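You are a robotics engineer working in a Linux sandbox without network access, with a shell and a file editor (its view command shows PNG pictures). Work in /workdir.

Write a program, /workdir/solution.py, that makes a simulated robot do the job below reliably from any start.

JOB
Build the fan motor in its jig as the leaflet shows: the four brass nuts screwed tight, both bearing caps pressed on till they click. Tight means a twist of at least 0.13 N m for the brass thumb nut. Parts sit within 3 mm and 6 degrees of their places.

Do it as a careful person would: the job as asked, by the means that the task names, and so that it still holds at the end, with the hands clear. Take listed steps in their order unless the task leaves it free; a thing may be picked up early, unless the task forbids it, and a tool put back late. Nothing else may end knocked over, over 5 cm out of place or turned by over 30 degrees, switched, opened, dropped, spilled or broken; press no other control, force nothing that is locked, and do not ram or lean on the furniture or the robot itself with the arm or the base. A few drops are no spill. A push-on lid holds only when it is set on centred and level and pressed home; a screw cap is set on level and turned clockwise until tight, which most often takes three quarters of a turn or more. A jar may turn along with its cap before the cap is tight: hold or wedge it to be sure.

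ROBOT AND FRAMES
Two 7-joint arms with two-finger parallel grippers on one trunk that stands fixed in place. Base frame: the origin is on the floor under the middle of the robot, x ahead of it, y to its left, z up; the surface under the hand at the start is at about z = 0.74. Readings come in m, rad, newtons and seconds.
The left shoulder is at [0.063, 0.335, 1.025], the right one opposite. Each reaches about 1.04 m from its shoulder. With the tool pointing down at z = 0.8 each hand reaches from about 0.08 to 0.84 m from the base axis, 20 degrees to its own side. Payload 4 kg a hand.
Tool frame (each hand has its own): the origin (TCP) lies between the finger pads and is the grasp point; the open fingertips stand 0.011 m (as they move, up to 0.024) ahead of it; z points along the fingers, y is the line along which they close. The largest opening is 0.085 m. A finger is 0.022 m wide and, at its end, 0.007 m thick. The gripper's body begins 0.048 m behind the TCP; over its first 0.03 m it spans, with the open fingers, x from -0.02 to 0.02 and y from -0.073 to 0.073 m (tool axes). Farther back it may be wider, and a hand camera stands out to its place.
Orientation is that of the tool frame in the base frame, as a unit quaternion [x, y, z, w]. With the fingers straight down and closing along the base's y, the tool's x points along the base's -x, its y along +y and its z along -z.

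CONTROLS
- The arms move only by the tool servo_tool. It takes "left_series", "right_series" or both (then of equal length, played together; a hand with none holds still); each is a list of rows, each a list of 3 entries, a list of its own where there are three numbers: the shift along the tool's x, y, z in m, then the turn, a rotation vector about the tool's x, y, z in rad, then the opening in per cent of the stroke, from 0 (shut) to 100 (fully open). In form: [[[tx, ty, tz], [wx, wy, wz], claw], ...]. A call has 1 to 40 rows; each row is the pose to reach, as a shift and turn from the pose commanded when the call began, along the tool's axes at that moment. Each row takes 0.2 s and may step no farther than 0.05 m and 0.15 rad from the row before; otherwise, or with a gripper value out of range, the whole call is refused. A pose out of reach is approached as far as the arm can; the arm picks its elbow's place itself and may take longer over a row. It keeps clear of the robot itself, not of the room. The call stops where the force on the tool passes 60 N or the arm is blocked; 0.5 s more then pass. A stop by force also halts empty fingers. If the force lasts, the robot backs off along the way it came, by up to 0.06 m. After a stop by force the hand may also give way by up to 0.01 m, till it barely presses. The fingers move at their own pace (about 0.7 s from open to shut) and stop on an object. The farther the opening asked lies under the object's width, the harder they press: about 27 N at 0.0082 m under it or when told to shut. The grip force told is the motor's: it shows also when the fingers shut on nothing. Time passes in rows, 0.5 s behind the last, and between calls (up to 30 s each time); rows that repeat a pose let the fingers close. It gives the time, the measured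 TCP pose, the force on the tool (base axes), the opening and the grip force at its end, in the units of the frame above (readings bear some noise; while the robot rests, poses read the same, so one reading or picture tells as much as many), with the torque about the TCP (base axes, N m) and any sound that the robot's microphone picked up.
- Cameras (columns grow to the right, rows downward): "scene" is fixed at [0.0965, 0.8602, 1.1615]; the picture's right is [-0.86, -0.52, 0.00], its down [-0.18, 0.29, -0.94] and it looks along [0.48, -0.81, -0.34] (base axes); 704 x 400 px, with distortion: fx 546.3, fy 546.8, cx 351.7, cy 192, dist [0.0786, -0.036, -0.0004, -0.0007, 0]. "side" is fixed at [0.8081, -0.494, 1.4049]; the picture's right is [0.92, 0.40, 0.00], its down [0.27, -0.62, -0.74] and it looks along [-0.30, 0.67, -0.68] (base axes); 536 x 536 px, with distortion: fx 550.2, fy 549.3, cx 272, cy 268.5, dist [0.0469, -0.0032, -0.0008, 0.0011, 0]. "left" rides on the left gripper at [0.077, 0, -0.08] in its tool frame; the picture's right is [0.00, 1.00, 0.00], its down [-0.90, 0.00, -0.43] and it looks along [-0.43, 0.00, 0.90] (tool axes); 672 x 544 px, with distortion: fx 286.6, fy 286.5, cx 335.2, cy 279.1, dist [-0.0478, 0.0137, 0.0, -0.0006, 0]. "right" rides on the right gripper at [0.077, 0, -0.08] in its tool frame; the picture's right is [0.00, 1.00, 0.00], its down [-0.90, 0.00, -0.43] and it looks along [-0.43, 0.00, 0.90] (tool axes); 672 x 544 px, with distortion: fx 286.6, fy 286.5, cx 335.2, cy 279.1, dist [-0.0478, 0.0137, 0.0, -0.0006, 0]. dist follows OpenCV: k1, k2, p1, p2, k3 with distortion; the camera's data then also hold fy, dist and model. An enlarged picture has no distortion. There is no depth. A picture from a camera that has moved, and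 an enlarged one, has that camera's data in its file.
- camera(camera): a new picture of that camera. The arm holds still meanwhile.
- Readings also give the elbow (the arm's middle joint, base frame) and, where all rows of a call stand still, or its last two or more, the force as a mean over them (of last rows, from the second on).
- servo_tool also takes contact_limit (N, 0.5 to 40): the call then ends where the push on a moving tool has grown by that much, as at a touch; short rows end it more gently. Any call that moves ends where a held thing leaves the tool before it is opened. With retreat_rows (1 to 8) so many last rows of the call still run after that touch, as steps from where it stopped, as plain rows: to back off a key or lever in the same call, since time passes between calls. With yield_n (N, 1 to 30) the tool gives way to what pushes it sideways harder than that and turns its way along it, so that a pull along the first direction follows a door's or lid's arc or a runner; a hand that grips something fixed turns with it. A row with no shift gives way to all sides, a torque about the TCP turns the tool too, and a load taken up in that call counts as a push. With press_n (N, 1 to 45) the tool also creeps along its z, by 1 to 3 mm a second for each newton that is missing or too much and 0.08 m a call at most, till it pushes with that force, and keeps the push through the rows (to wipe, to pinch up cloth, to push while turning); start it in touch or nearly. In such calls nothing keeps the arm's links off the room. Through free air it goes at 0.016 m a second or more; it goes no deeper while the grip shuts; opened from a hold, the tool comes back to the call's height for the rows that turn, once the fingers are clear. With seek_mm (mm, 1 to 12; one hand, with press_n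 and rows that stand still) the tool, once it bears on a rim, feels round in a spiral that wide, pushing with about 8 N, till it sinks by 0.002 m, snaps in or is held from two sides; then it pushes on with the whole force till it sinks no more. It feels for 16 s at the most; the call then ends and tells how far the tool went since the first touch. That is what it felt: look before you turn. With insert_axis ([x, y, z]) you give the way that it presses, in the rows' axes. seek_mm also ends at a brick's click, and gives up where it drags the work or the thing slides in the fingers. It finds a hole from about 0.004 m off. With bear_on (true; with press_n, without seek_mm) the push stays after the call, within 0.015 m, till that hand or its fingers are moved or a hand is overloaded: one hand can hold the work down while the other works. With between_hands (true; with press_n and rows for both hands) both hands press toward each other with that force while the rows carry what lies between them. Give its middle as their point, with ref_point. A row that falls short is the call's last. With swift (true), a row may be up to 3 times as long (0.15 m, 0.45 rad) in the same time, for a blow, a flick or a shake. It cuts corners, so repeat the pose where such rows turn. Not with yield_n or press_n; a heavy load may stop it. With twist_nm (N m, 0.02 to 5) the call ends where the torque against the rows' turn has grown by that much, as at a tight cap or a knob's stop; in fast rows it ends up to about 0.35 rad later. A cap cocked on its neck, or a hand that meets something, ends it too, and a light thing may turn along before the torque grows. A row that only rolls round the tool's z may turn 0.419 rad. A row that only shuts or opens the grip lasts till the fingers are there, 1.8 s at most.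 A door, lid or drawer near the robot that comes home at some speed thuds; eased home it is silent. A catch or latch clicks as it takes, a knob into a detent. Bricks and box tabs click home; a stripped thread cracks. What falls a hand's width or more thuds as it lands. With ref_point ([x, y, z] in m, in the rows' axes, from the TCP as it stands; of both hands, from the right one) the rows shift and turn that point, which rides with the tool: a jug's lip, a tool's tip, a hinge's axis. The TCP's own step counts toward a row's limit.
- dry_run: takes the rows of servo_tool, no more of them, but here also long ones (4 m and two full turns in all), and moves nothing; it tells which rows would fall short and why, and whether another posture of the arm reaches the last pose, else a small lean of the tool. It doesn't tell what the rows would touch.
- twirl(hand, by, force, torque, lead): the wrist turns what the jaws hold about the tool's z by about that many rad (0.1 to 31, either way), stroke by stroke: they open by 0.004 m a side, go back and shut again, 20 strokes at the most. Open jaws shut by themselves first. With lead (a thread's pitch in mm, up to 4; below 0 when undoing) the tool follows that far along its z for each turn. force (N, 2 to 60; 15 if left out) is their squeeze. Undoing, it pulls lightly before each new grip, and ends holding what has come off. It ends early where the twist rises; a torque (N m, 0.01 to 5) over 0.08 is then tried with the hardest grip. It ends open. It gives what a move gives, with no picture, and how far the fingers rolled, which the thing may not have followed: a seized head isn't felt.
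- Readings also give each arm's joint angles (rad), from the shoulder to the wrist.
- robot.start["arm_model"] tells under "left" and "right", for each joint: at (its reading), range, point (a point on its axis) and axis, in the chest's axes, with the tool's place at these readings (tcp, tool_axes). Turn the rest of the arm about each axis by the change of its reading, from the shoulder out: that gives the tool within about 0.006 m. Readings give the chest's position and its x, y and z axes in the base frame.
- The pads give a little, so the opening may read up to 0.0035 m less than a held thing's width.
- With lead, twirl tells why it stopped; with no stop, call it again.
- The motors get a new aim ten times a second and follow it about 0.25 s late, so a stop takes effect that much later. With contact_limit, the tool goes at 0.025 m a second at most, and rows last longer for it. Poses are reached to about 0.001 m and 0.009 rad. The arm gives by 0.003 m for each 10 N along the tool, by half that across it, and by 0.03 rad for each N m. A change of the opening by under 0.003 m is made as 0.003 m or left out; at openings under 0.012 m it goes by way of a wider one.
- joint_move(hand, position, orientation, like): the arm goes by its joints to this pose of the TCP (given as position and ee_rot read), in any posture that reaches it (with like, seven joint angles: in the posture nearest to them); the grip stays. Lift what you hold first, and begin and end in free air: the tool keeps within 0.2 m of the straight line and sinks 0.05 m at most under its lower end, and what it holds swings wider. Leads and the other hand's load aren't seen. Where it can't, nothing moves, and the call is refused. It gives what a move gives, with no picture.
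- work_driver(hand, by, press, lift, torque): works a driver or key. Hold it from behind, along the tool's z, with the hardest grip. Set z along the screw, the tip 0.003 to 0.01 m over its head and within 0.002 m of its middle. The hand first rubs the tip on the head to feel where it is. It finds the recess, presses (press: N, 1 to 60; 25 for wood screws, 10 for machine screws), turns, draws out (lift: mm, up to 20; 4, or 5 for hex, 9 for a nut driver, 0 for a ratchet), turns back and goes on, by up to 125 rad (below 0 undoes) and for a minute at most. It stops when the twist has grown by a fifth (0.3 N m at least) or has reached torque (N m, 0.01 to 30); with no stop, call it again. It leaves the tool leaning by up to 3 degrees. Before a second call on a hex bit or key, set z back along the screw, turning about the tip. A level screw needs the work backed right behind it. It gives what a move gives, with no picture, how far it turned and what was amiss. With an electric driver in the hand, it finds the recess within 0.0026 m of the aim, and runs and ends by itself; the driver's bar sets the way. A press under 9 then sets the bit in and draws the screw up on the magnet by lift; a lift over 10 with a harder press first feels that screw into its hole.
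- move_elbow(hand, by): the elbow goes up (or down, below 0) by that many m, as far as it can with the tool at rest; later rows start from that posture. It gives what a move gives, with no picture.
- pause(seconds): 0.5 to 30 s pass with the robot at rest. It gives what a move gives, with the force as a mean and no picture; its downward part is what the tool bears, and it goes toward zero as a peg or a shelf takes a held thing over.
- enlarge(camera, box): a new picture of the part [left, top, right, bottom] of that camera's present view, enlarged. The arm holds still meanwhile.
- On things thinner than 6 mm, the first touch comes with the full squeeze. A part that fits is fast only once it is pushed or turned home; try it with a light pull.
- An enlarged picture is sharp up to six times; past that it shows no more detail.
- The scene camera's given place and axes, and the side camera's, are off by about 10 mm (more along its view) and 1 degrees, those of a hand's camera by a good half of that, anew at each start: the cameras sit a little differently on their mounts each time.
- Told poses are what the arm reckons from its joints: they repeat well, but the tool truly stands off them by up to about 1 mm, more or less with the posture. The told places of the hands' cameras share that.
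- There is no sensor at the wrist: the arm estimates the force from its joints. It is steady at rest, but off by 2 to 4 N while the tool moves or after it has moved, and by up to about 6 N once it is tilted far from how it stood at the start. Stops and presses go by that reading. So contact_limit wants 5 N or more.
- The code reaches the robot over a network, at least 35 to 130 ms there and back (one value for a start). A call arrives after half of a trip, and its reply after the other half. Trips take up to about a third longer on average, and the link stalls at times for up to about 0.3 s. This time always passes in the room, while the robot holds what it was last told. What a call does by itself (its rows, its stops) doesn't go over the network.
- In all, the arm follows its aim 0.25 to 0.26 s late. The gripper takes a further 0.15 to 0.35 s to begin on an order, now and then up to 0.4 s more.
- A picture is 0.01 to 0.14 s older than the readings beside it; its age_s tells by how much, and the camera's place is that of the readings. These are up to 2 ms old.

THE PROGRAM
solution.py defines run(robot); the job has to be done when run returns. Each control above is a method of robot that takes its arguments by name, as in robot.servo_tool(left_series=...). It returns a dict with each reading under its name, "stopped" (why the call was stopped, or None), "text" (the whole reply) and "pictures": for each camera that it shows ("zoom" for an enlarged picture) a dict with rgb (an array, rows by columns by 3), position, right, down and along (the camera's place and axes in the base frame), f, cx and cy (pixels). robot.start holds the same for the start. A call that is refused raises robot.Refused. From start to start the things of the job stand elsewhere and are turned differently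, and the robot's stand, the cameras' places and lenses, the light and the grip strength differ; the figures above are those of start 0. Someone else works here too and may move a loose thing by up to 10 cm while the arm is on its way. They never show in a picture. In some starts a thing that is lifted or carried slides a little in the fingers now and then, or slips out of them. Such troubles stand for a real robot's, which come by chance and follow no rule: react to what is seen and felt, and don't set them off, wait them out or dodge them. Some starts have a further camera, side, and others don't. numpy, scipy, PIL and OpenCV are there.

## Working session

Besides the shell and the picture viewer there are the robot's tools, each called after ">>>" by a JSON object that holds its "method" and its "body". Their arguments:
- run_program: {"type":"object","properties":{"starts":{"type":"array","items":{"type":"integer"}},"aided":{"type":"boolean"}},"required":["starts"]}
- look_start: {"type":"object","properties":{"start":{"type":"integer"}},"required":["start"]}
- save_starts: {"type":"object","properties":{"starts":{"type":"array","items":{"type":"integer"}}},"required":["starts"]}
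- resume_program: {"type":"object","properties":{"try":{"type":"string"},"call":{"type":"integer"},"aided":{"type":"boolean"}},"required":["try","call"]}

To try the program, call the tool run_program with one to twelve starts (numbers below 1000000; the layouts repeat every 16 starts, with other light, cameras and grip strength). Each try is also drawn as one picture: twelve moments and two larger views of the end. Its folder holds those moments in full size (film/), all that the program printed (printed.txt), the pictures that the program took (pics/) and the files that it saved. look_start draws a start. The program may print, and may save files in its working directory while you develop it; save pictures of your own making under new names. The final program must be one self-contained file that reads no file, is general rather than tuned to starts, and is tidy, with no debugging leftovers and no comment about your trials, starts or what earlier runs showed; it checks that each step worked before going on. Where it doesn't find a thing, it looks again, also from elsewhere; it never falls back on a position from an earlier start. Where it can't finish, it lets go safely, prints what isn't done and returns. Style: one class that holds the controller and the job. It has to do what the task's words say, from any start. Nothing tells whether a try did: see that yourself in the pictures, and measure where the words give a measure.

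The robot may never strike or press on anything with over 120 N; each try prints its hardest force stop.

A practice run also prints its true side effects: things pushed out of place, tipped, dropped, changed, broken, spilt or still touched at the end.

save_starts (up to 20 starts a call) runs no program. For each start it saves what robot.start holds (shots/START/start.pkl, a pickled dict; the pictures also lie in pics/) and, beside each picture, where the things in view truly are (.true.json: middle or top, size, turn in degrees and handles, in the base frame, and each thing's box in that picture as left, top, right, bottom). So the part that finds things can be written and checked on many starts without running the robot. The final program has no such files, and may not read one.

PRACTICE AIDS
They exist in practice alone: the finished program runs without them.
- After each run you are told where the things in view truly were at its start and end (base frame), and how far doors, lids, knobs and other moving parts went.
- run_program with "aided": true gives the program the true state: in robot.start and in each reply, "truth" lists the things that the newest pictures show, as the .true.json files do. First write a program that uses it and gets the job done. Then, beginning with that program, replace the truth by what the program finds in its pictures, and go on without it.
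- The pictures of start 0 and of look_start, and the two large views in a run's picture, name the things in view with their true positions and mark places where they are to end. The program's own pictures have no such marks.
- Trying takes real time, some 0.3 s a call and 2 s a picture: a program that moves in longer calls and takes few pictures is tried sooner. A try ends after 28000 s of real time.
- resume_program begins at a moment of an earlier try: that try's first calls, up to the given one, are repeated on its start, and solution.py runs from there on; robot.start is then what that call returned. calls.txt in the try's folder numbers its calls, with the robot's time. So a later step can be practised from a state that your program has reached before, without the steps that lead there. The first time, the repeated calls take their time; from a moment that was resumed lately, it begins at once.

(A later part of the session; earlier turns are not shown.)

```bash
cd /workdir; cat /tmp/t34.out | cut -c1-200; wc -l src/*.py; nproc
```

```text
300:116 felt ring {(-152, 173, 4, 0)} | -154,173,5 6° 0.86; -155,173,7 24° 0.59 | n=1 11s
300:173 blue cap {(-90, -28, 5, 0)} | -90,-28,5 2° 0.90 | n=1 79s
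300:297 front bell {(-45, -31, 67, 74)} |  | n=0 138s
301:78 studded bell {(16, 116, 40, 0)} | 16,116,15 0° 0.91 | n=1 1s
301:186 stator {(-56, 31, 51, 52)} | -56,31,51 52° 0.96 | n=1 17s
302:147 blue cap {(-56, 48, 22, 0)} | -57,48,21 0° 0.94; -58,48,22 48° 0.60; -57,48,24 21° 0.56; -56,48,27 36° 0.55 | n=1 59s
302:204 stator {(-61, 121, 19, 0)} | -62,121,19 0° 0.95 | n=1 0s
302:311 front bell {(45, -156, 16, 0)} | 45,-155,12 0° 0.95 | n=1 0s
302:369 nut {(-75, -91, 6, 0)} | -76,-91,5 0° 0.93; -23,1,96 38° 0.87; -76,-93,4 15° 0.79; -23,1,94 27° 0.75 | n=2 22s
303:88 studded bell {(66, 136, 40, 0)} | 66,135,15 0° 0.88 | n=1 1s
303:178 bearing {(-145, -77, 10, 140)} | -145,-77,9 39° 0.90; -67,-136,8 92° 0.51; -149,-75,9 14° 0.48 | n=1 35s
303:492 felt ring {(-62, -81, 3, 0), (-51, 51, 19, 0)} | -51,50,20 1° 0.95; -51,50,20 21° 0.63 | n=1 33s
303:560 blue cap {(-75, 103, 5, 0)} | -75,102,5 1° 0.96; -74,102,9 22° 0.72; -76,103,10 160° 0.48 | n=1 70s
303:615 stator {(-36, 102, 21, 5)} | -36,102,20 5° 0.95 | n=1 0s
  239 src/00_head.py
  155 src/10_motion.py
  254 src/20_vision.py
  174 src/30_setup.py
  102 src/40_find.py
  130 src/50_plan.py
  180 src/60_handle.py
  216 src/65_fallen.py
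  164 src/70_fit.py
  137 src/80_job.py
    4 src/90_run.py
 1755 total
2
```

```bash
cd /workdir; cat src/00_head.py src/10_motion.py
```

```text
"""Builds the fan motor in its jig, step by step as the leaflet shows.

The hand cameras are calibrated on the jig. Every part is then located by fitting an edge
model to enlarged pictures: on the bench, in the fingers, and once more in its place.
Lengths are in millimetres and poses are 4 x 4 matrices in the base frame. A part's own
frame has its origin in the middle of its foot, with z along its axis.
"""
from contextlib import suppress
from itertools import product
from types import SimpleNamespace as Record

import cv2
import numpy as np
from numpy.linalg import inv, norm
from scipy import ndimage
from scipy.optimize import least_squares
from scipy.spatial import cKDTree
from scipy.spatial.transform import Rotation

HANDS = {"left": 1, "right": -1}
UP = np.array([0.0, 0.0, 1.0])
QUARTER = np.pi / 2
CORNERS = np.array([[1, 1], [-1, -1], [-1, 1], [1, -1]])


def ring(bore, radius, top, bevel=0.4, floors=(0.3, 0.3)):
    return [(bore, floors[0]), (bore, top - 0.5), (bore + 0.4, top), (radius - bevel, top),
            (radius, top - bevel - 0.1), (radius, floors[1])]


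# Each shape as seen from above: its (radius, height) corners from the axis outward.
PROFILES = {
    "fingers": [(0, 0)],
    "jig": [(7, 0), (7, 16)],
    "studded bell": [(5, 0), (5, 4), *ring(8.2, 15.9, 13, floors=(4, 4)), (32.8, 4), (32.8, 30)],
    "front bell": [(5, 20), (5, 24), *ring(8.2, 15.9, 33, floors=(24, 24))],
    "stator": [(22.45, 10), (22.45, 26)],
    "rotor": [(0, 118), (2.7, 118), (4, 116.7), (4, 56), (19.55, 56), (19.55, 54), (21.85, 54),
              (21.85, 38)],
    "shaft": [(0, 10), (2.7, 10), (4, 8.7), (4, 0)],
    "bearing": ring(4.25, 8, 17, 1.0, (0.3, 1)),
    "felt ring": ring(8.25, 12.9, 8),
    "blue cap": ring(4.93, 15.5, 10, floors=(8.2, 0.3)),
    "black cap": ring(4.93, 15.5, 10, floors=(8.2, 0.3)),
    "spacer": ring(4.22, 7, 10),
    "thrust ring": ring(4.22, 9, 7),
    "slinger": ring(4.22, 8, 9),
    "nut": [(2.8, 0), (2.8, 10), (9, 10), (9, 0)],
    "cap's inside": [(4.93, 0), (4.93, 1.6), (13.2, 1.6), (13.2, 10), (15.5, 10), (15.5, 0.3)],
    "bell's inside": [(5, 9), (5, 13), (32.8, 13), (32.8, 33)],
    "bell's back": [(5, 76), (5, 80)],
}
UNDERSIDES = {"blue cap": "cap's inside", "black cap": "cap's inside",
              "front bell": "bell's inside", "studded bell": "bell's back"}

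# The large parts as plain drums, the main one first: radius or half side, foot and top.
DRUMS = {
    "studded bell": [(38, 0, 30), (31.5, 30, 80)], "stator": [(38, 10, 26), (27.5, 0, 36)],
    "front bell": [(38, 0, 24), (15.9, 24, 33)],
    "rotor": [(21.85, 37, 55), (3.3, 0.5, 29), (3.3, 64, 117.5)],
}
SQUARE = ("studded bell", "stator", "front bell", "bell's inside", "bell's back")
ANGULAR = SQUARE + ("jig", "fingers")
HALF_SIDE = 38.0
STUDS = 29.0 * CORNERS
JIG_HALF = np.array([62.5, 67.5])
JIG_SCREWS = np.c_[CORNERS * [51.0, 56.0], np.full(4, 16.7)]

# The ends of the edges that the camera sees on a fully open finger, in the tool's frame.
FINGER_EDGES = [((11, 49.5, -24), (11, 49.5, 7)), ((11, 44.35, -24), (11, 44.35, 7)),
                ((-11, 42.85, -24), (-11, 42.85, 5)), ((-7, 42.85, 11.35), (7, 42.85, 11.35)),
                *[((11, 44.7, z), (11, 48.7, z)) for z in (8, -26.4)] * 3]

# How each part shows from above: the height and radii of its plainest circles, and the
# ranges of hue, saturation and brightness (against the mat's) between them.
ANY_HUE = (-180, 180)
LOOKS = {
    "studded bell": (30, (32.8,), ANY_HUE, (0, 0.3), (0.7, 9)),
    "front bell": (24, (22.5, 27.5), ANY_HUE, (0, 0.3), (0.7, 9)),
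    "stator": (31, (23, 32), (5, 35), (0.5, 1), (0.4, 9)),
    "rotor": (55, (19.55, 21.85), ANY_HUE, (0, 0.3), (0.7, 9)),
    "bearing": (16.5, (4.4, 7.9), (15, 65), (0.2, 1), (0.5, 9)),
    "felt ring": (8, (8.4, 12.8), (30, 130), (0, 0.4), (1.0, 9)),
    "blue cap": (10, (5.1, 15.4), (-165, -110), (0.2, 1), (0.5, 9)),
    "black cap": (10, (5.1, 15.4), ANY_HUE, (0, 0.3), (0, 1.15)),
    "spacer": (10, (4.4, 6.9), ANY_HUE, (0, 0.3), (1.0, 9)),
    "thrust ring": (7, (4.4, 8.9), (-20, 14), (0.3, 1), (0.6, 9)),
    "slinger": (9, (4.4, 7.9), (42, 65), (0.3, 1), (0.9, 9)),
    "nut": (10, (2.8, 9.0), (32, 70), (0.1, 1), (0.6, 9)),
}
LARGE = SQUARE + ("rotor",)
FASTENED = ("nut", "blue cap", "black cap")
MAT_TINT = np.array([0.76, 1.0, 0.85])

# How each part is taken: its width between the pads and the fingertips' height over its foot.
GRIPS = {
    "studded bell": (76, 14), "stator": (76, 10), "front bell": (76, 5), "rotor": (8, 80),
    "bearing": (16, 10), "felt ring": (25.8, 1.5), "blue cap": (31, 2.5), "black cap": (31, 2.5),
    "spacer": (14, 2), "thrust ring": (18, 1.5), "slinger": (16, 1.5), "nut": (18, 2.5),
}

# The leaflet's steps: the part, its place in the jig, and the height of its foot where it
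# first meets the motor.
STEPS = [Record(kind=kind, place=np.array(place, float), entry=entry) for kind, place, entry in [
    ("studded bell", (0, 0, 16), 27),
    ("bearing", (0, 0, 20), 29),
    ("felt ring", (0, 0, 29), 37),
    ("blue cap", (0, 0, 29), 37),
    ("stator", (0, 0, 36), 86),
    ("rotor", (0, 0, 8), 39),
    ("spacer", (0, 0, 64), 126),
    ("thrust ring", (0, 0, 74), 126),
    ("front bell", (0, 0, 62), 106),
    *[("nut", (*stud, 86), 96) for stud in STUDS],
    ("bearing", (0, 0, 86), 126),
    ("felt ring", (0, 0, 95), 126),
    ("black cap", (0, 0, 95), 118),
    ("slinger", (0, 0, 105), 126)]]
SHAFT_END = 116     # where the last 10 mm of the fitted rotor's shaft begin

PITCH, NUT_TURNS = 0.8, 6.3
STROKE = 2.5        # how far the wrist rolls to either side while it runs a nut down
TORQUES = (0.2, 0.2, 0.17, 0.17, 0.15, 0.15, 0.15)    # N m; weak fingers slip at the higher ones
TOUCH = 7           # N; the least push that the arm feels for certain
GAP = 3.5           # between an open finger and the part
LYING = 0.8         # the tilt from which a part counts as lying on its side
AWKWARD = 10        # the cost of a grip from which a better way is sought
ATTEMPTS = 7

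BENCH = 740.0       # the bench top, roughly; it is measured at the jig
UPPER_ARM, FOREARM = 420.8, 314.5
WRIST = 309.5       # from the TCP back to the wrist's centre
REACH = 724.0       # from the shoulder to the wrist, with the elbow still a little bent
TWIST = 2.45        # how far the hand may be turned from the arm's own direction


def frame(position=(0, 0, 0), turn=(0, 0, 0)):
    pose = np.eye(4)
    pose[:3, :3] = Rotation.from_rotvec(turn).as_matrix()
    pose[:3, 3] = position
    return pose


def upright(position, yaw=0.0):
    return frame(position, yaw * UP)


def tool_frame(position, heading, lean=0.0):
    """Fingers down, the camera toward `heading`, the fingers leaning that way by `lean`."""
    return upright(position, heading) @ frame(turn=(0, -lean, 0)) @ np.diag([1.0, -1, -1, 1])


def shifted(pose, shift):
    return frame(shift) @ pose


def at_height(pose, z):
    return shifted(pose, (z - pose[2, 3]) * UP)


def apply(pose, points):
    return np.asarray(points, float) @ pose[:3, :3].T + pose[:3, 3]


def yaw_of(pose):
    return np.arctan2(pose[1, 0], pose[0, 0])


def tilt_of(pose):
    return np.arccos(np.clip(pose[2, 2], -1, 1))


def on_side(pose):
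    return LYING < tilt_of(pose) < np.pi - LYING


def wrap(angle, period=2 * np.pi):
    return (angle + period / 2) % period - period / 2


def unit(vectors):
    return vectors / (norm(vectors, axis=-1, keepdims=True) + 1e-12)


def sample(image, pixels):
    """The image's values at sub-pixel places, zero outside it."""
    flat = pixels.reshape(-1, pixels.shape[-2], 2).astype(np.float32)
    values = cv2.remap(image, flat, None, cv2.INTER_LINEAR)
    return values.reshape(pixels.shape[:-1] + image.shape[2:])


def arc(radius, z, centre=(0, 0), start=0.0, span=2 * np.pi):
    """Edge samples along a level arc: rows of position and direction."""
    count = int(np.clip(radius * 6, 24, 72) * span / (2 * np.pi)) + 1
    a = start + (np.arange(count) + 0.5) * span / count
    return np.c_[centre[0] + radius * np.cos(a), centre[1] + radius * np.sin(a), z + 0 * a,
                 -np.sin(a), np.cos(a), 0 * a]


def line(start, end, step=2.5):
    start, end = np.array(start, float), np.array(end, float)
    count = int(norm(end - start) / step) + 1
    share = (np.arange(count)[:, None] + 0.5) / count
    return np.c_[start + share * (end - start), np.tile(unit(end - start), (count, 1))]


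def moved(pose, edges):
    return np.c_[apply(pose, edges[:, :3]), edges[:, 3:] @ pose[:3, :3].T]


def repeated(edges, times):
    """The edges, repeated evenly round the z axis."""
    return [moved(frame(turn=2 * np.pi * k / times * UP), np.vstack(edges)) for k in range(times)]


class FanMotorBuilder:
    def __init__(self, robot):
        self.robot = robot
        self.reading = start = robot.start
        chest = np.eye(4)
        chest[:3, :3] = np.array(start["chest axes"]).T
        chest[:3, 3] = 1e3 * np.array(start["chest position"])
        self.arms = {}
        for hand in HANDS:
            model = start["arm_model"][hand]
            tool, lens = self.tool(hand), start["pictures"][hand]
            self.arms[hand] = Record(
                shoulder=apply(chest, 1e3 * np.r_[model["point"][0][:2], model["point"][1][2]]),
                roll_sense=np.sign(model["axis"][6][2]), lens=lens,
                mount=inv(tool) @ self.camera_pose(lens), correction=np.eye(4),
                bias=np.zeros(3), aim=tool, opening=85.0, jig=None, mat=None)
        self.bench, self.jig = BENCH, None
        self.scenery = self.mat = np.zeros((0, 3))
        self.loose, self.done = [], 0
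        self.stack, self.sway = np.eye(4), np.zeros(3)
        self.hand, self.held = "left", None
        self.last_kind, self.last_seen = STEPS[0].kind, np.array([500, 0, BENCH])
        self.offered, self.sounds = None, ""

    # ------------------------------------------------------------------ motion

    def command(self, control, **arguments):
        self.reading = getattr(self.robot, control)(**arguments)
        self.sounds += str(self.reading.get("heard") or "")
        return self.reading

    def tool(self, hand):
        return frame(1e3 * np.array(self.reading[f"{hand}_position"]),
                     Rotation.from_quat(self.reading[f"{hand}_ee_rot"]).as_rotvec())

    def width(self, hand):
        return 1e3 * self.reading[f"{hand}_grip_width"]

    def squeeze(self, hand):
        return self.reading[f"{hand}_grasp_force"]

    def joints(self, hand):
        return self.reading[f"{hand}_joint angles"]

    def bearing_from_shoulder(self, hand, point):
        offset = point[:2] - self.arms[hand].shoulder[:2]
        return np.arctan2(offset[1], offset[0])

    def twist(self, hand, pose):
        return wrap(yaw_of(pose) - self.bearing_from_shoulder(hand, pose[:3, 3]))

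    def stretch(self, hand, pose):
        return norm(apply(pose, (0, 0, -WRIST)) - self.arms[hand].shoulder)

    def bend(self, hand, pose):
        """How far the wrist is bent down, with the elbow on top; near zero it would flip over."""
        wrist = apply(pose, (0, 0, -WRIST)) - self.arms[hand].shoulder
        cosine = (wrist @ wrist + FOREARM ** 2 - UPPER_ARM ** 2) / (2 * FOREARM * norm(wrist))
        forearm = np.arcsin(unit(wrist)[2]) - np.arccos(np.clip(cosine, -1, 1))
        return forearm + QUARTER - np.arctan2(pose[:3, 2] @ unit(wrist * [1, 1, 0]), -pose[2, 2])

    def reaches(self, hand, pose):
        return (275 < self.stretch(hand, pose) < REACH and abs(self.twist(hand, pose)) < TWIST
                and 0.2 < self.bend(hand, pose) < 1.95)

    def swing(self, hand, start, goal):
        """The turn about the vertical from start to goal that stays in the wrist's range."""
        rolled = self.arms[hand].roll_sense * self.joints(hand)[6]
        now = rolled + wrap(self.twist(hand, start) - rolled)
        return (self.twist(hand, goal) - now + self.bearing_from_shoulder(hand, goal[:3, 3])
                - self.bearing_from_shoulder(hand, start[:3, 3]))

    @staticmethod
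    def blend(start, goal, share, swing=0.0):
        rest = Rotation.from_matrix((inv(start) @ frame(turn=-swing * UP) @ goal)[:3, :3])
        pose = frame(turn=share * swing * UP) @ start @ frame(turn=share * rest.as_rotvec())
        pose[:3, 3] = start[:3, 3] + share * (goal[:3, 3] - start[:3, 3])
        return pose

    def pace(self, path, step):
        """Poses one row apart along a path of poses, easing in and out."""
        cost = [max(norm(b[:3, 3] - a[:3, 3]) / step,
                    Rotation.from_matrix(a[:3, :3].T @ b[:3, :3]).magnitude() / 0.145, 1e-6)
                for a, b in zip(path, path[1:])]
        along = np.r_[0, np.cumsum(cost)]
        shares = [1.0] * int(np.ceil(along[-1]))
        if step > 15 and along[-1] > 0.4:
            shares = [0.5] + shares[1:] + [0.5, 0.15]
        marks = np.interp(np.cumsum(shares) / sum(shares) * along[-1], along, range(len(path)))
        legs = np.minimum(marks.astype(int), len(path) - 2)
        return [self.blend(path[i], path[i + 1], mark - i) for i, mark in zip(legs, marks)]

    def play(self, tracks, **options):
        """Sends each hand through its list of poses, one row a pose."""
        length = max(map(len, tracks.values()))
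        size = int(np.ceil(length / np.ceil(length / 36)))
        for first in range(0, length, size):
            series = {}
            for hand, poses in tracks.items():
                arm = self.arms[hand]
                origin, previous, rows = inv(arm.aim), np.array([0, 0, 0, 1.0]), []
                for index in range(first, min(first + size, length)):
                    arm.aim = poses[min(index, len(poses) - 1)]
                    step = origin @ arm.aim
                    q = Rotation.from_matrix(step[:3, :3]).as_quat()
                    previous = q = q if q @ previous >= 0 else -q
                    turn = unit(q[:3]) * 2 * np.arctan2(norm(q[:3]), q[3])
                    rows.append([(step[:3, 3] / 1e3).tolist(), turn.tolist(),
                                 min(100.0, arm.opening / 0.85)])
                series[f"{hand}_series"] = rows
            self.command("servo_tool", **series, **options)
            for hand in tracks:
                self.follow(hand)
            self.check_grip()
            if self.reading["stopped"]:
                break
        return self.reading

    def check_grip(self):
        hand, held = self.hand, self.held
        left = "left the tool" in (self.reading["stopped"] or "") and self.squeeze(hand) < 0.4
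        if held and (left or self.width(hand) < held.width - 3):
            way = (self.tool(hand)[:3, 3] - self.last_seen) * [1, 1, 0]
            self.held, self.last_seen = None, self.last_seen + unit(way) * max(norm(way) - 45, 0)
            raise RuntimeError(f"the {held.kind} slipped out of the fingers")

    def follow(self, hand):
        """Keeps track of the commanded pose, round which the measured one wanders a little."""
        arm, tool, stop = self.arms[hand], self.tool(hand), self.reading["stopped"]
        gap = inv(arm.aim) @ tool
        shift, turn = gap[:3, 3], Rotation.from_matrix(gap[:3, :3]).as_rotvec()
        if stop and "row's line" in stop and norm((tool - arm.aim)[:2, 3]) < 3 and norm(turn) < 0.03:
            arm.aim = shifted(arm.aim, (tool - arm.aim)[2, 3] * UP)
        elif stop:
            arm.aim = tool
        else:
            arm.aim = arm.aim @ frame(np.where(abs(shift) > 1.5, 1, 0.3) * shift,
                                      np.where(abs(turn) > 0.02, 1, 0.2) * turn)

    def move(self, hand, *path, step=40.0, hold=0, **options):
        poses = self.pace([self.arms[hand].aim, *path], step)
        return self.play({hand: poses + poses[-1:] * hold}, **options)

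    def sweep(self, hand, goal):
        """Close poses on the straight way from where the hand is to the goal."""
        start = self.arms[hand].aim
        swing = self.swing(hand, start, goal)
        count = int(max(norm(goal[:2, 3] - start[:2, 3]) / 8, abs(swing) / 0.08)) + 2
        return [self.blend(start, goal, share, swing) for share in np.linspace(0, 1, count)]

    def set_grip(self, hand, opening):
        self.arms[hand].opening = opening = min(opening, 85.0)
        self.command("servo_tool", **{f"{hand}_series": [[[0, 0, 0], [0, 0, 0], opening / 0.85]]})


    def pinch(self, hand, width):
        """Closes so lightly on a soft part that it stays round."""
        opening = width - 1.8
        for _ in range(6):
            self.set_grip(hand, opening)
            if not self.reading["stopped"]:
                self.play({hand: [self.arms[hand].aim]})
            if not self.reading["stopped"]:
                if 0.7 < self.squeeze(hand) < 3:
                    return
                opening += 0.3 * np.sign(self.squeeze(hand) - 1.5)
            self.set_grip(hand, width + 2 * GAP)
        raise RuntimeError("the fingers get no hold on the felt ring")

    def straighten(self, hand):
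        """Swings an arm round that reaches back over its shoulder, where it has little range."""
        arm, angles = self.arms[hand], self.joints(hand)
        if max(abs(angles[0]), abs(angles[2])) > 1.75:
            near = arm.shoulder + (320, 0, 30)
            self.move(hand, tool_frame(near, yaw_of(arm.aim)))
            self.command("joint_move", hand=hand, position=(near / 1e3).tolist(),
                         orientation=[1, 0, 0, 0], like=[0, 0.1, 0, 1.8, 0, 1.2, 0])
            arm.aim = self.tool(hand)
```

```bash
cd /workdir; cat src/65_fallen.py
```

```text
    # ------------------------------------------------------------------ fallen parts

    def middle(self, kind, pose):
        return apply(pose, np.mean(self.drums(kind)[0][1:]) * UP)

    def rims(self, kind):
        points = np.vstack([arc(r, z)[:, :3] for r, *ends in self.drums(kind) for z in ends])
        x, y = abs(unit(points[:, :2])).T
        square = norm(points[:, :2], axis=1) > 30
        points[square, :2] /= np.maximum.reduce([x, y, (x + y) * 38 / 70])[square, None]
        return points

    def ways_to_lie(self, kind):
        """The poses in which a part may have come to rest over the origin, grouped by tilt."""
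        step, spins = 0.5, [0.0]
        tilts = [0, QUARTER, 0.35, 0.7, 1.15]
        if kind in SQUARE:
            step, spins, tilts = 0.25, np.arange(0, QUARTER, 0.2), np.linspace(0, QUARTER, 7)
        if kind in UNDERSIDES:
            tilts = sorted({*tilts, *(np.pi - tilt for tilt in tilts)}, key=np.sin)
        if kind == "rotor":
            step, tilts = 0.09, [0, 1.13, 1.3, 1.44, QUARTER, 1.7, 1.84]
        rims, groups = self.rims(kind), []
        for tilt in tilts:
            yaws = np.linspace(0, 2 * np.pi, int(2 * np.pi * np.sin(tilt) / step) + 2)[1:]
            turns = [frame(turn=Rotation.from_euler("ZYZ", (yaw, tilt, spin)).as_rotvec())
                     for yaw, spin in product(yaws, spins)]
            groups.append([shifted(turn, -np.r_[self.middle(kind, turn)[:2],
                                                apply(turn, rims)[:, 2].min()]) for turn in turns])
        return groups

    def ground(self, places, things):
        """The height of whatever a part would land on at these places."""
        return np.max([np.full(len(places), self.bench)] + [
            thing.pose[2, 3] + self.surface(thing.kind, apply(inv(thing.pose), places))
            for thing in things], axis=0)

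    def rests(self, kind, pose, things):
        """Whether a part at this pose would neither float nor stick in something."""
        points = apply(pose, self.rims(kind) * [0.7, 0.7, 1])
        gaps = points[:, 2] - self.ground(points, things)
        return np.percentile(gaps, 10) > -3 and gaps.min() < 20

    def home_in(self, view, kind, guesses, span, freedom, screens):
        """Fits a part that may lie any way, first to a coarse and then to a finer picture."""
        scale = self.scale(view, guesses[0][:3, 3])
        sizes = (0.5, 1.2, 2) if kind in LARGE else (1.5, 2) if kind == "nut" else (1.5, 3)
        views = [self.coarser(view, min(round(size / scale, 2), 1)) for size in sizes]
        pose = self.search(views[0], kind, guesses, span)
        for picture in views:
            pose, support = self.refine(picture, kind, pose, freedom * np.array([3, 3, 0.2, 0.2]),
                                        screens)
        return pose, support

    def confirm(self, views, kind, pose, screens):
        """A part's pose from the three views that show it best, with the share of edges found."""
        fits = []
        counts = [len(self.visible_edges(view, kind, pose)) for view in views]
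        for view in views:
            if len(self.visible_edges(view, kind, pose, screens)) > 0.5 * max(counts):
                fit, support = self.home_in(view, kind, [pose], 7, 0.4, screens)
                if self.colour_fits(view, kind, fit, shaded=True):
                    fits.append((support, fit, view.pose[:3, 3]))
        if len(fits) < 3:
            return pose, 0.0
        supports, poses, eyes = zip(*sorted(fits, key=lambda fit: -fit[0])[:3])
        middles = np.array([self.middle(kind, pose) for pose in poses])
        across = [1.01 * np.eye(3) - np.outer(ray, ray) for ray in unit(middles - eyes)]
        middle = np.linalg.solve(sum(across), sum(a @ m for a, m in zip(across, middles)))
        turns = Rotation.from_matrix(np.array(poses)[:, :3, :3])
        pose = frame(turn=turns.mean().as_rotvec())
        discord = (norm(middles - middle, axis=1).mean() / 60
                   + norm(turns.apply(UP) - pose[:3, 2], axis=1).mean())
        return shifted(pose, middle - self.middle(kind, pose)), np.mean(supports) - discord

    def spot_fallen(self, views, kind, near):
        """The poses of all parts of this kind that lie about `near`, in any way and on anything."""
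        things = self.motor() + [part for part in self.loose if part.kind != kind]
        screens = [(thing.kind, thing.pose) for thing in things if thing.kind in ANGULAR]
        span, ways, found = max(12, 0.8 * self.radius(kind)), self.ways_to_lie(kind), []
        ticks = np.arange(-105, 110, 1.2 * span)
        places = np.stack(np.meshgrid(ticks, ticks, [0.0]), -1).reshape(-1, 3) + near
        places[:, 2] = self.ground(places, [thing for thing in things if thing.kind != "rotor"])
        for group, place in product(ways, sorted(places, key=lambda place: norm(place - near))):
            outward = unit((place - self.jig[:3, 3]) * [1, 1, 0])
            view = max(views, key=lambda view: unit(view.pose[:3, 3] - place) @ (UP + 0.4 * outward))
            patch = self.project(view, place + np.vstack([arc(r, 5)[:, :3] for r in (3, 6, 9)]))
            if self.is_mat(sample(view.rgb, patch)).mean() > 0.85:
                continue
            guesses = [shifted(way, place) for way in group]
            pose, support = self.home_in(view, kind, guesses, span, 1, screens)
            if support > 0.5 and self.colour_fits(view, kind, pose, shaded=True):
                pose, support = self.confirm(views, kind, pose, screens)
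                # A small silhouette is easily mistaken; a large one never shows in full.
                support -= on_side(pose) * (-0.05 if kind in LARGE else 0.15)
                if self.rests(kind, pose, things):
                    found.append((pose, support))
                    if kind in LARGE and support > 0.85:
                        break
        poses, taken = [], [self.middle(thing.kind, thing.pose) for thing in things[1:]]
        taken += [self.seat(step)[:3, 3] for step in STEPS if step.kind == kind]
        apart = np.array([1, 1, kind in LARGE])
        for pose, support in sorted(found, key=lambda fit: -fit[1]):
            middle = self.middle(kind, pose)
            if support > 0.45: self.note("  fallen?", kind, middle - self.jig[:3, 3], tilt_of(pose), support)  # DEV
            if support > 0.62 and all(norm((middle - other) * apart) > 9 for other in taken):
                poses.append(pose)
                taken.append(middle)
        return poses

    def find_fallen(self, kind, near):
        """Looks closely at a place where a part went astray."""
        near = np.r_[near[:2], self.bench + 16]
        self.engage("left" if near[1] > 0 else "right")
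        views = self.circle(self.hand, near + np.c_[80 * CORNERS, np.zeros(4)], 165)
        poses = self.spot_fallen(views, kind, near)
        for pose in poses[:self.needed(kind)][::-1]:
            if tilt_of(pose) < (0.04 if kind in SQUARE else 0.15):
                pose = upright(pose[:3, 3], yaw_of(pose))
                pose = at_height(pose, self.bench) if pose[2, 3] < self.bench + 4 else pose
            self.note("FOUND", kind, pose[:3, 3], pose[:3, 2])  # DEV
            self.forget(kind, pose)
            self.loose.insert(0, Record(kind=kind, pose=pose))

    def forget(self, kind, pose):
        self.loose = [part for part in self.loose
                      if part.kind != kind or norm((part.pose - pose)[:2, 3]) > 14]

    def ways_to_turn(self, part):
        """Where the fingers' lowest corner is to be, and the grips with which to turn a part over.

        Each grip gives the hand's heading against the part's axis, its lean before and after
        the turn, and how far the corner stays behind that place.
        """
        kind, tilt = part.kind, tilt_of(part.pose)
        corner = self.middle(kind, part.pose)
        corner[2] = apply(part.pose, self.rims(kind))[:, 2].min() + 1
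        if not on_side(part.pose):
            return corner, [(turn, *way) for turn in np.arange(0, 6.28, 0.4) for way in (
                (0.7, -0.7, 5), (-0.7, 0.7, 5), (0, 0, 11), (0.2, 0.2, 6), (0.4, 0.4, 5))]
        if kind == "rotor":
            corner = apply(part.pose, 84 * UP)
            corner[2] = max(corner[2] - 15, self.bench + 1)
            return corner, ([(np.pi, tilt + after, after, 5) for after in (-0.8, -0.95, -1.1)]
                            + [(turn, lean, lean, 9) for turn in (0, np.pi) for lean in (0, 0.2, 0.4)])
        raising = [(turn, lean, after, behind) for turn in (0, np.pi) for lean, after, behind
                   in ((0.65, -0.6, 6.5), (-0.6, 0.65, 6.5), (-0.4, 0.85, 8))
                   if kind not in FASTENED or (turn == 0) == (lean < after)]
        return corner, raising + [(turn, lean, lean, behind) for turn in (-QUARTER, QUARTER)
                                  for lean in (0, 0.2, 0.4) for behind in (6, 11, 15)]

    def plan_turn(self, part):
        """Chooses how to take a part that lies on its side or on its head.

        It is taken across its axis with the hand leaning one way, to be leant the other way
        afterward. Where there is no room or reach for that, it is first moved as it lies.
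        """
        kind, axis = part.kind, part.pose[:3, 2]
        points, best = self.obstacles(part), Record(cost=np.inf, part=part)
        corner, ways = self.ways_to_turn(part)
        for (turn, lean, after, behind), hand in product(ways, HANDS):
            heading, side = np.arctan2(axis[1], axis[0]) + turn, 1 if lean >= 0 else -1
            width = self.height(kind) if abs(turn) == QUARTER else GRIPS[kind][0]
            tool = (upright(corner, heading) @ tool_frame((-side * behind, 0, 0), 0, lean)
                    @ frame((11 * side, 0, -self.fingertip(width))))
            if self.reaches(hand, tool) and self.reaches(hand, shifted(tool, 50 * UP)):
                room = self.clearances(points, tool, width + 2 * GAP).min()
                cost = (max(7 - room, 0) + 20 * (room < 0) + 8 * (lean == after)
                        + 3 * max(abs(lean), abs(after)) + 0.2 * self.twist(hand, tool) ** 2)
                if cost < best.cost:
                    best = Record(cost=cost, part=part, hand=hand, lean=lean, after=after,
                                  grip=inv(part.pose) @ tool, width=width, pose=part.pose)
                    best.room = room  # DEV
        return best

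    def turn_over(self, part):
        """Brings a lying part to a free spot: upright, or else so that it can be turned next."""
        kind, plan = part.kind, self.plan_turn(part)
        self.take(plan)
        self.lift()
        hand, held, tip = self.hand, self.held, self.fingertip(plan.width)
        tool, spot = tool_frame((0, 0, 0), 0, plan.after), self.free_spot("stator")
        points = apply(tool, np.r_[apply(held.pose, self.rims(kind)), [(11, 0, tip), (-11, 0, tip)]])
        tool = shifted(tool, -np.r_[self.middle(kind, tool @ held.pose)[:2], points[:, 2].min() - 1])
        if tilt_of(tool @ held.pose) > LYING:
            tools = [spot @ frame(turn=a * UP) @ tool for a in np.arange(0, 6.28, 0.5)]
            pose = min((tool @ held.pose for tool in tools if self.reaches(hand, tool)),
                       key=lambda pose: self.plan_turn(Record(kind=kind, pose=pose)).cost,
                       default=held.origin)
        else:
            pose = self.best_turn(spot, 30, tool) @ tool @ held.pose
            if kind == "rotor":     # it stands only if it is set down quite upright
                self.travel(hand, shifted(pose, 20 * UP) @ inv(held.pose))
                view = self.shoot(hand, self.span(kind, self.tool(hand) @ held.pose), 20)
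                seen, _ = self.locate(view, kind, [view.tool @ held.pose], 6, (2, 2, 0.04, 0), ())
                held.pose, pose = inv(view.tool) @ seen, at_height(pose, self.bench - 1)
        self.set_down(pose)
        self.loose.pop(0)
        self.find_fallen(kind, spot[:3, 3])
        for part in self.stock(kind)[:1]:     # the ends of a nut look alike, as do a lying cap's
            if kind in FASTENED and part.pose[:3, 2] @ pose[:3, 2] < -0.5 and (
                    kind == "nut" or on_side(pose)):
                part.pose = self.upturned(kind, part.pose)

    def stand_up(self, kind):
        """Turns the loose parts of this kind till they stand the right way up."""
        for _ in range(5):
            for part in [part for part in self.stock(kind) if tilt_of(part.pose) > LYING][:1]:
                self.turn_over(part)

    def reverse_nut(self):
        """Takes the held nut back to the bench and turns it end over end."""
        self.set_down(self.best_turn(self.free_spot("stator"), 30, inv(self.held.pose)))
        self.loose[0].pose = self.upturned("nut", self.loose[0].pose)
        self.stand_up("nut")
```

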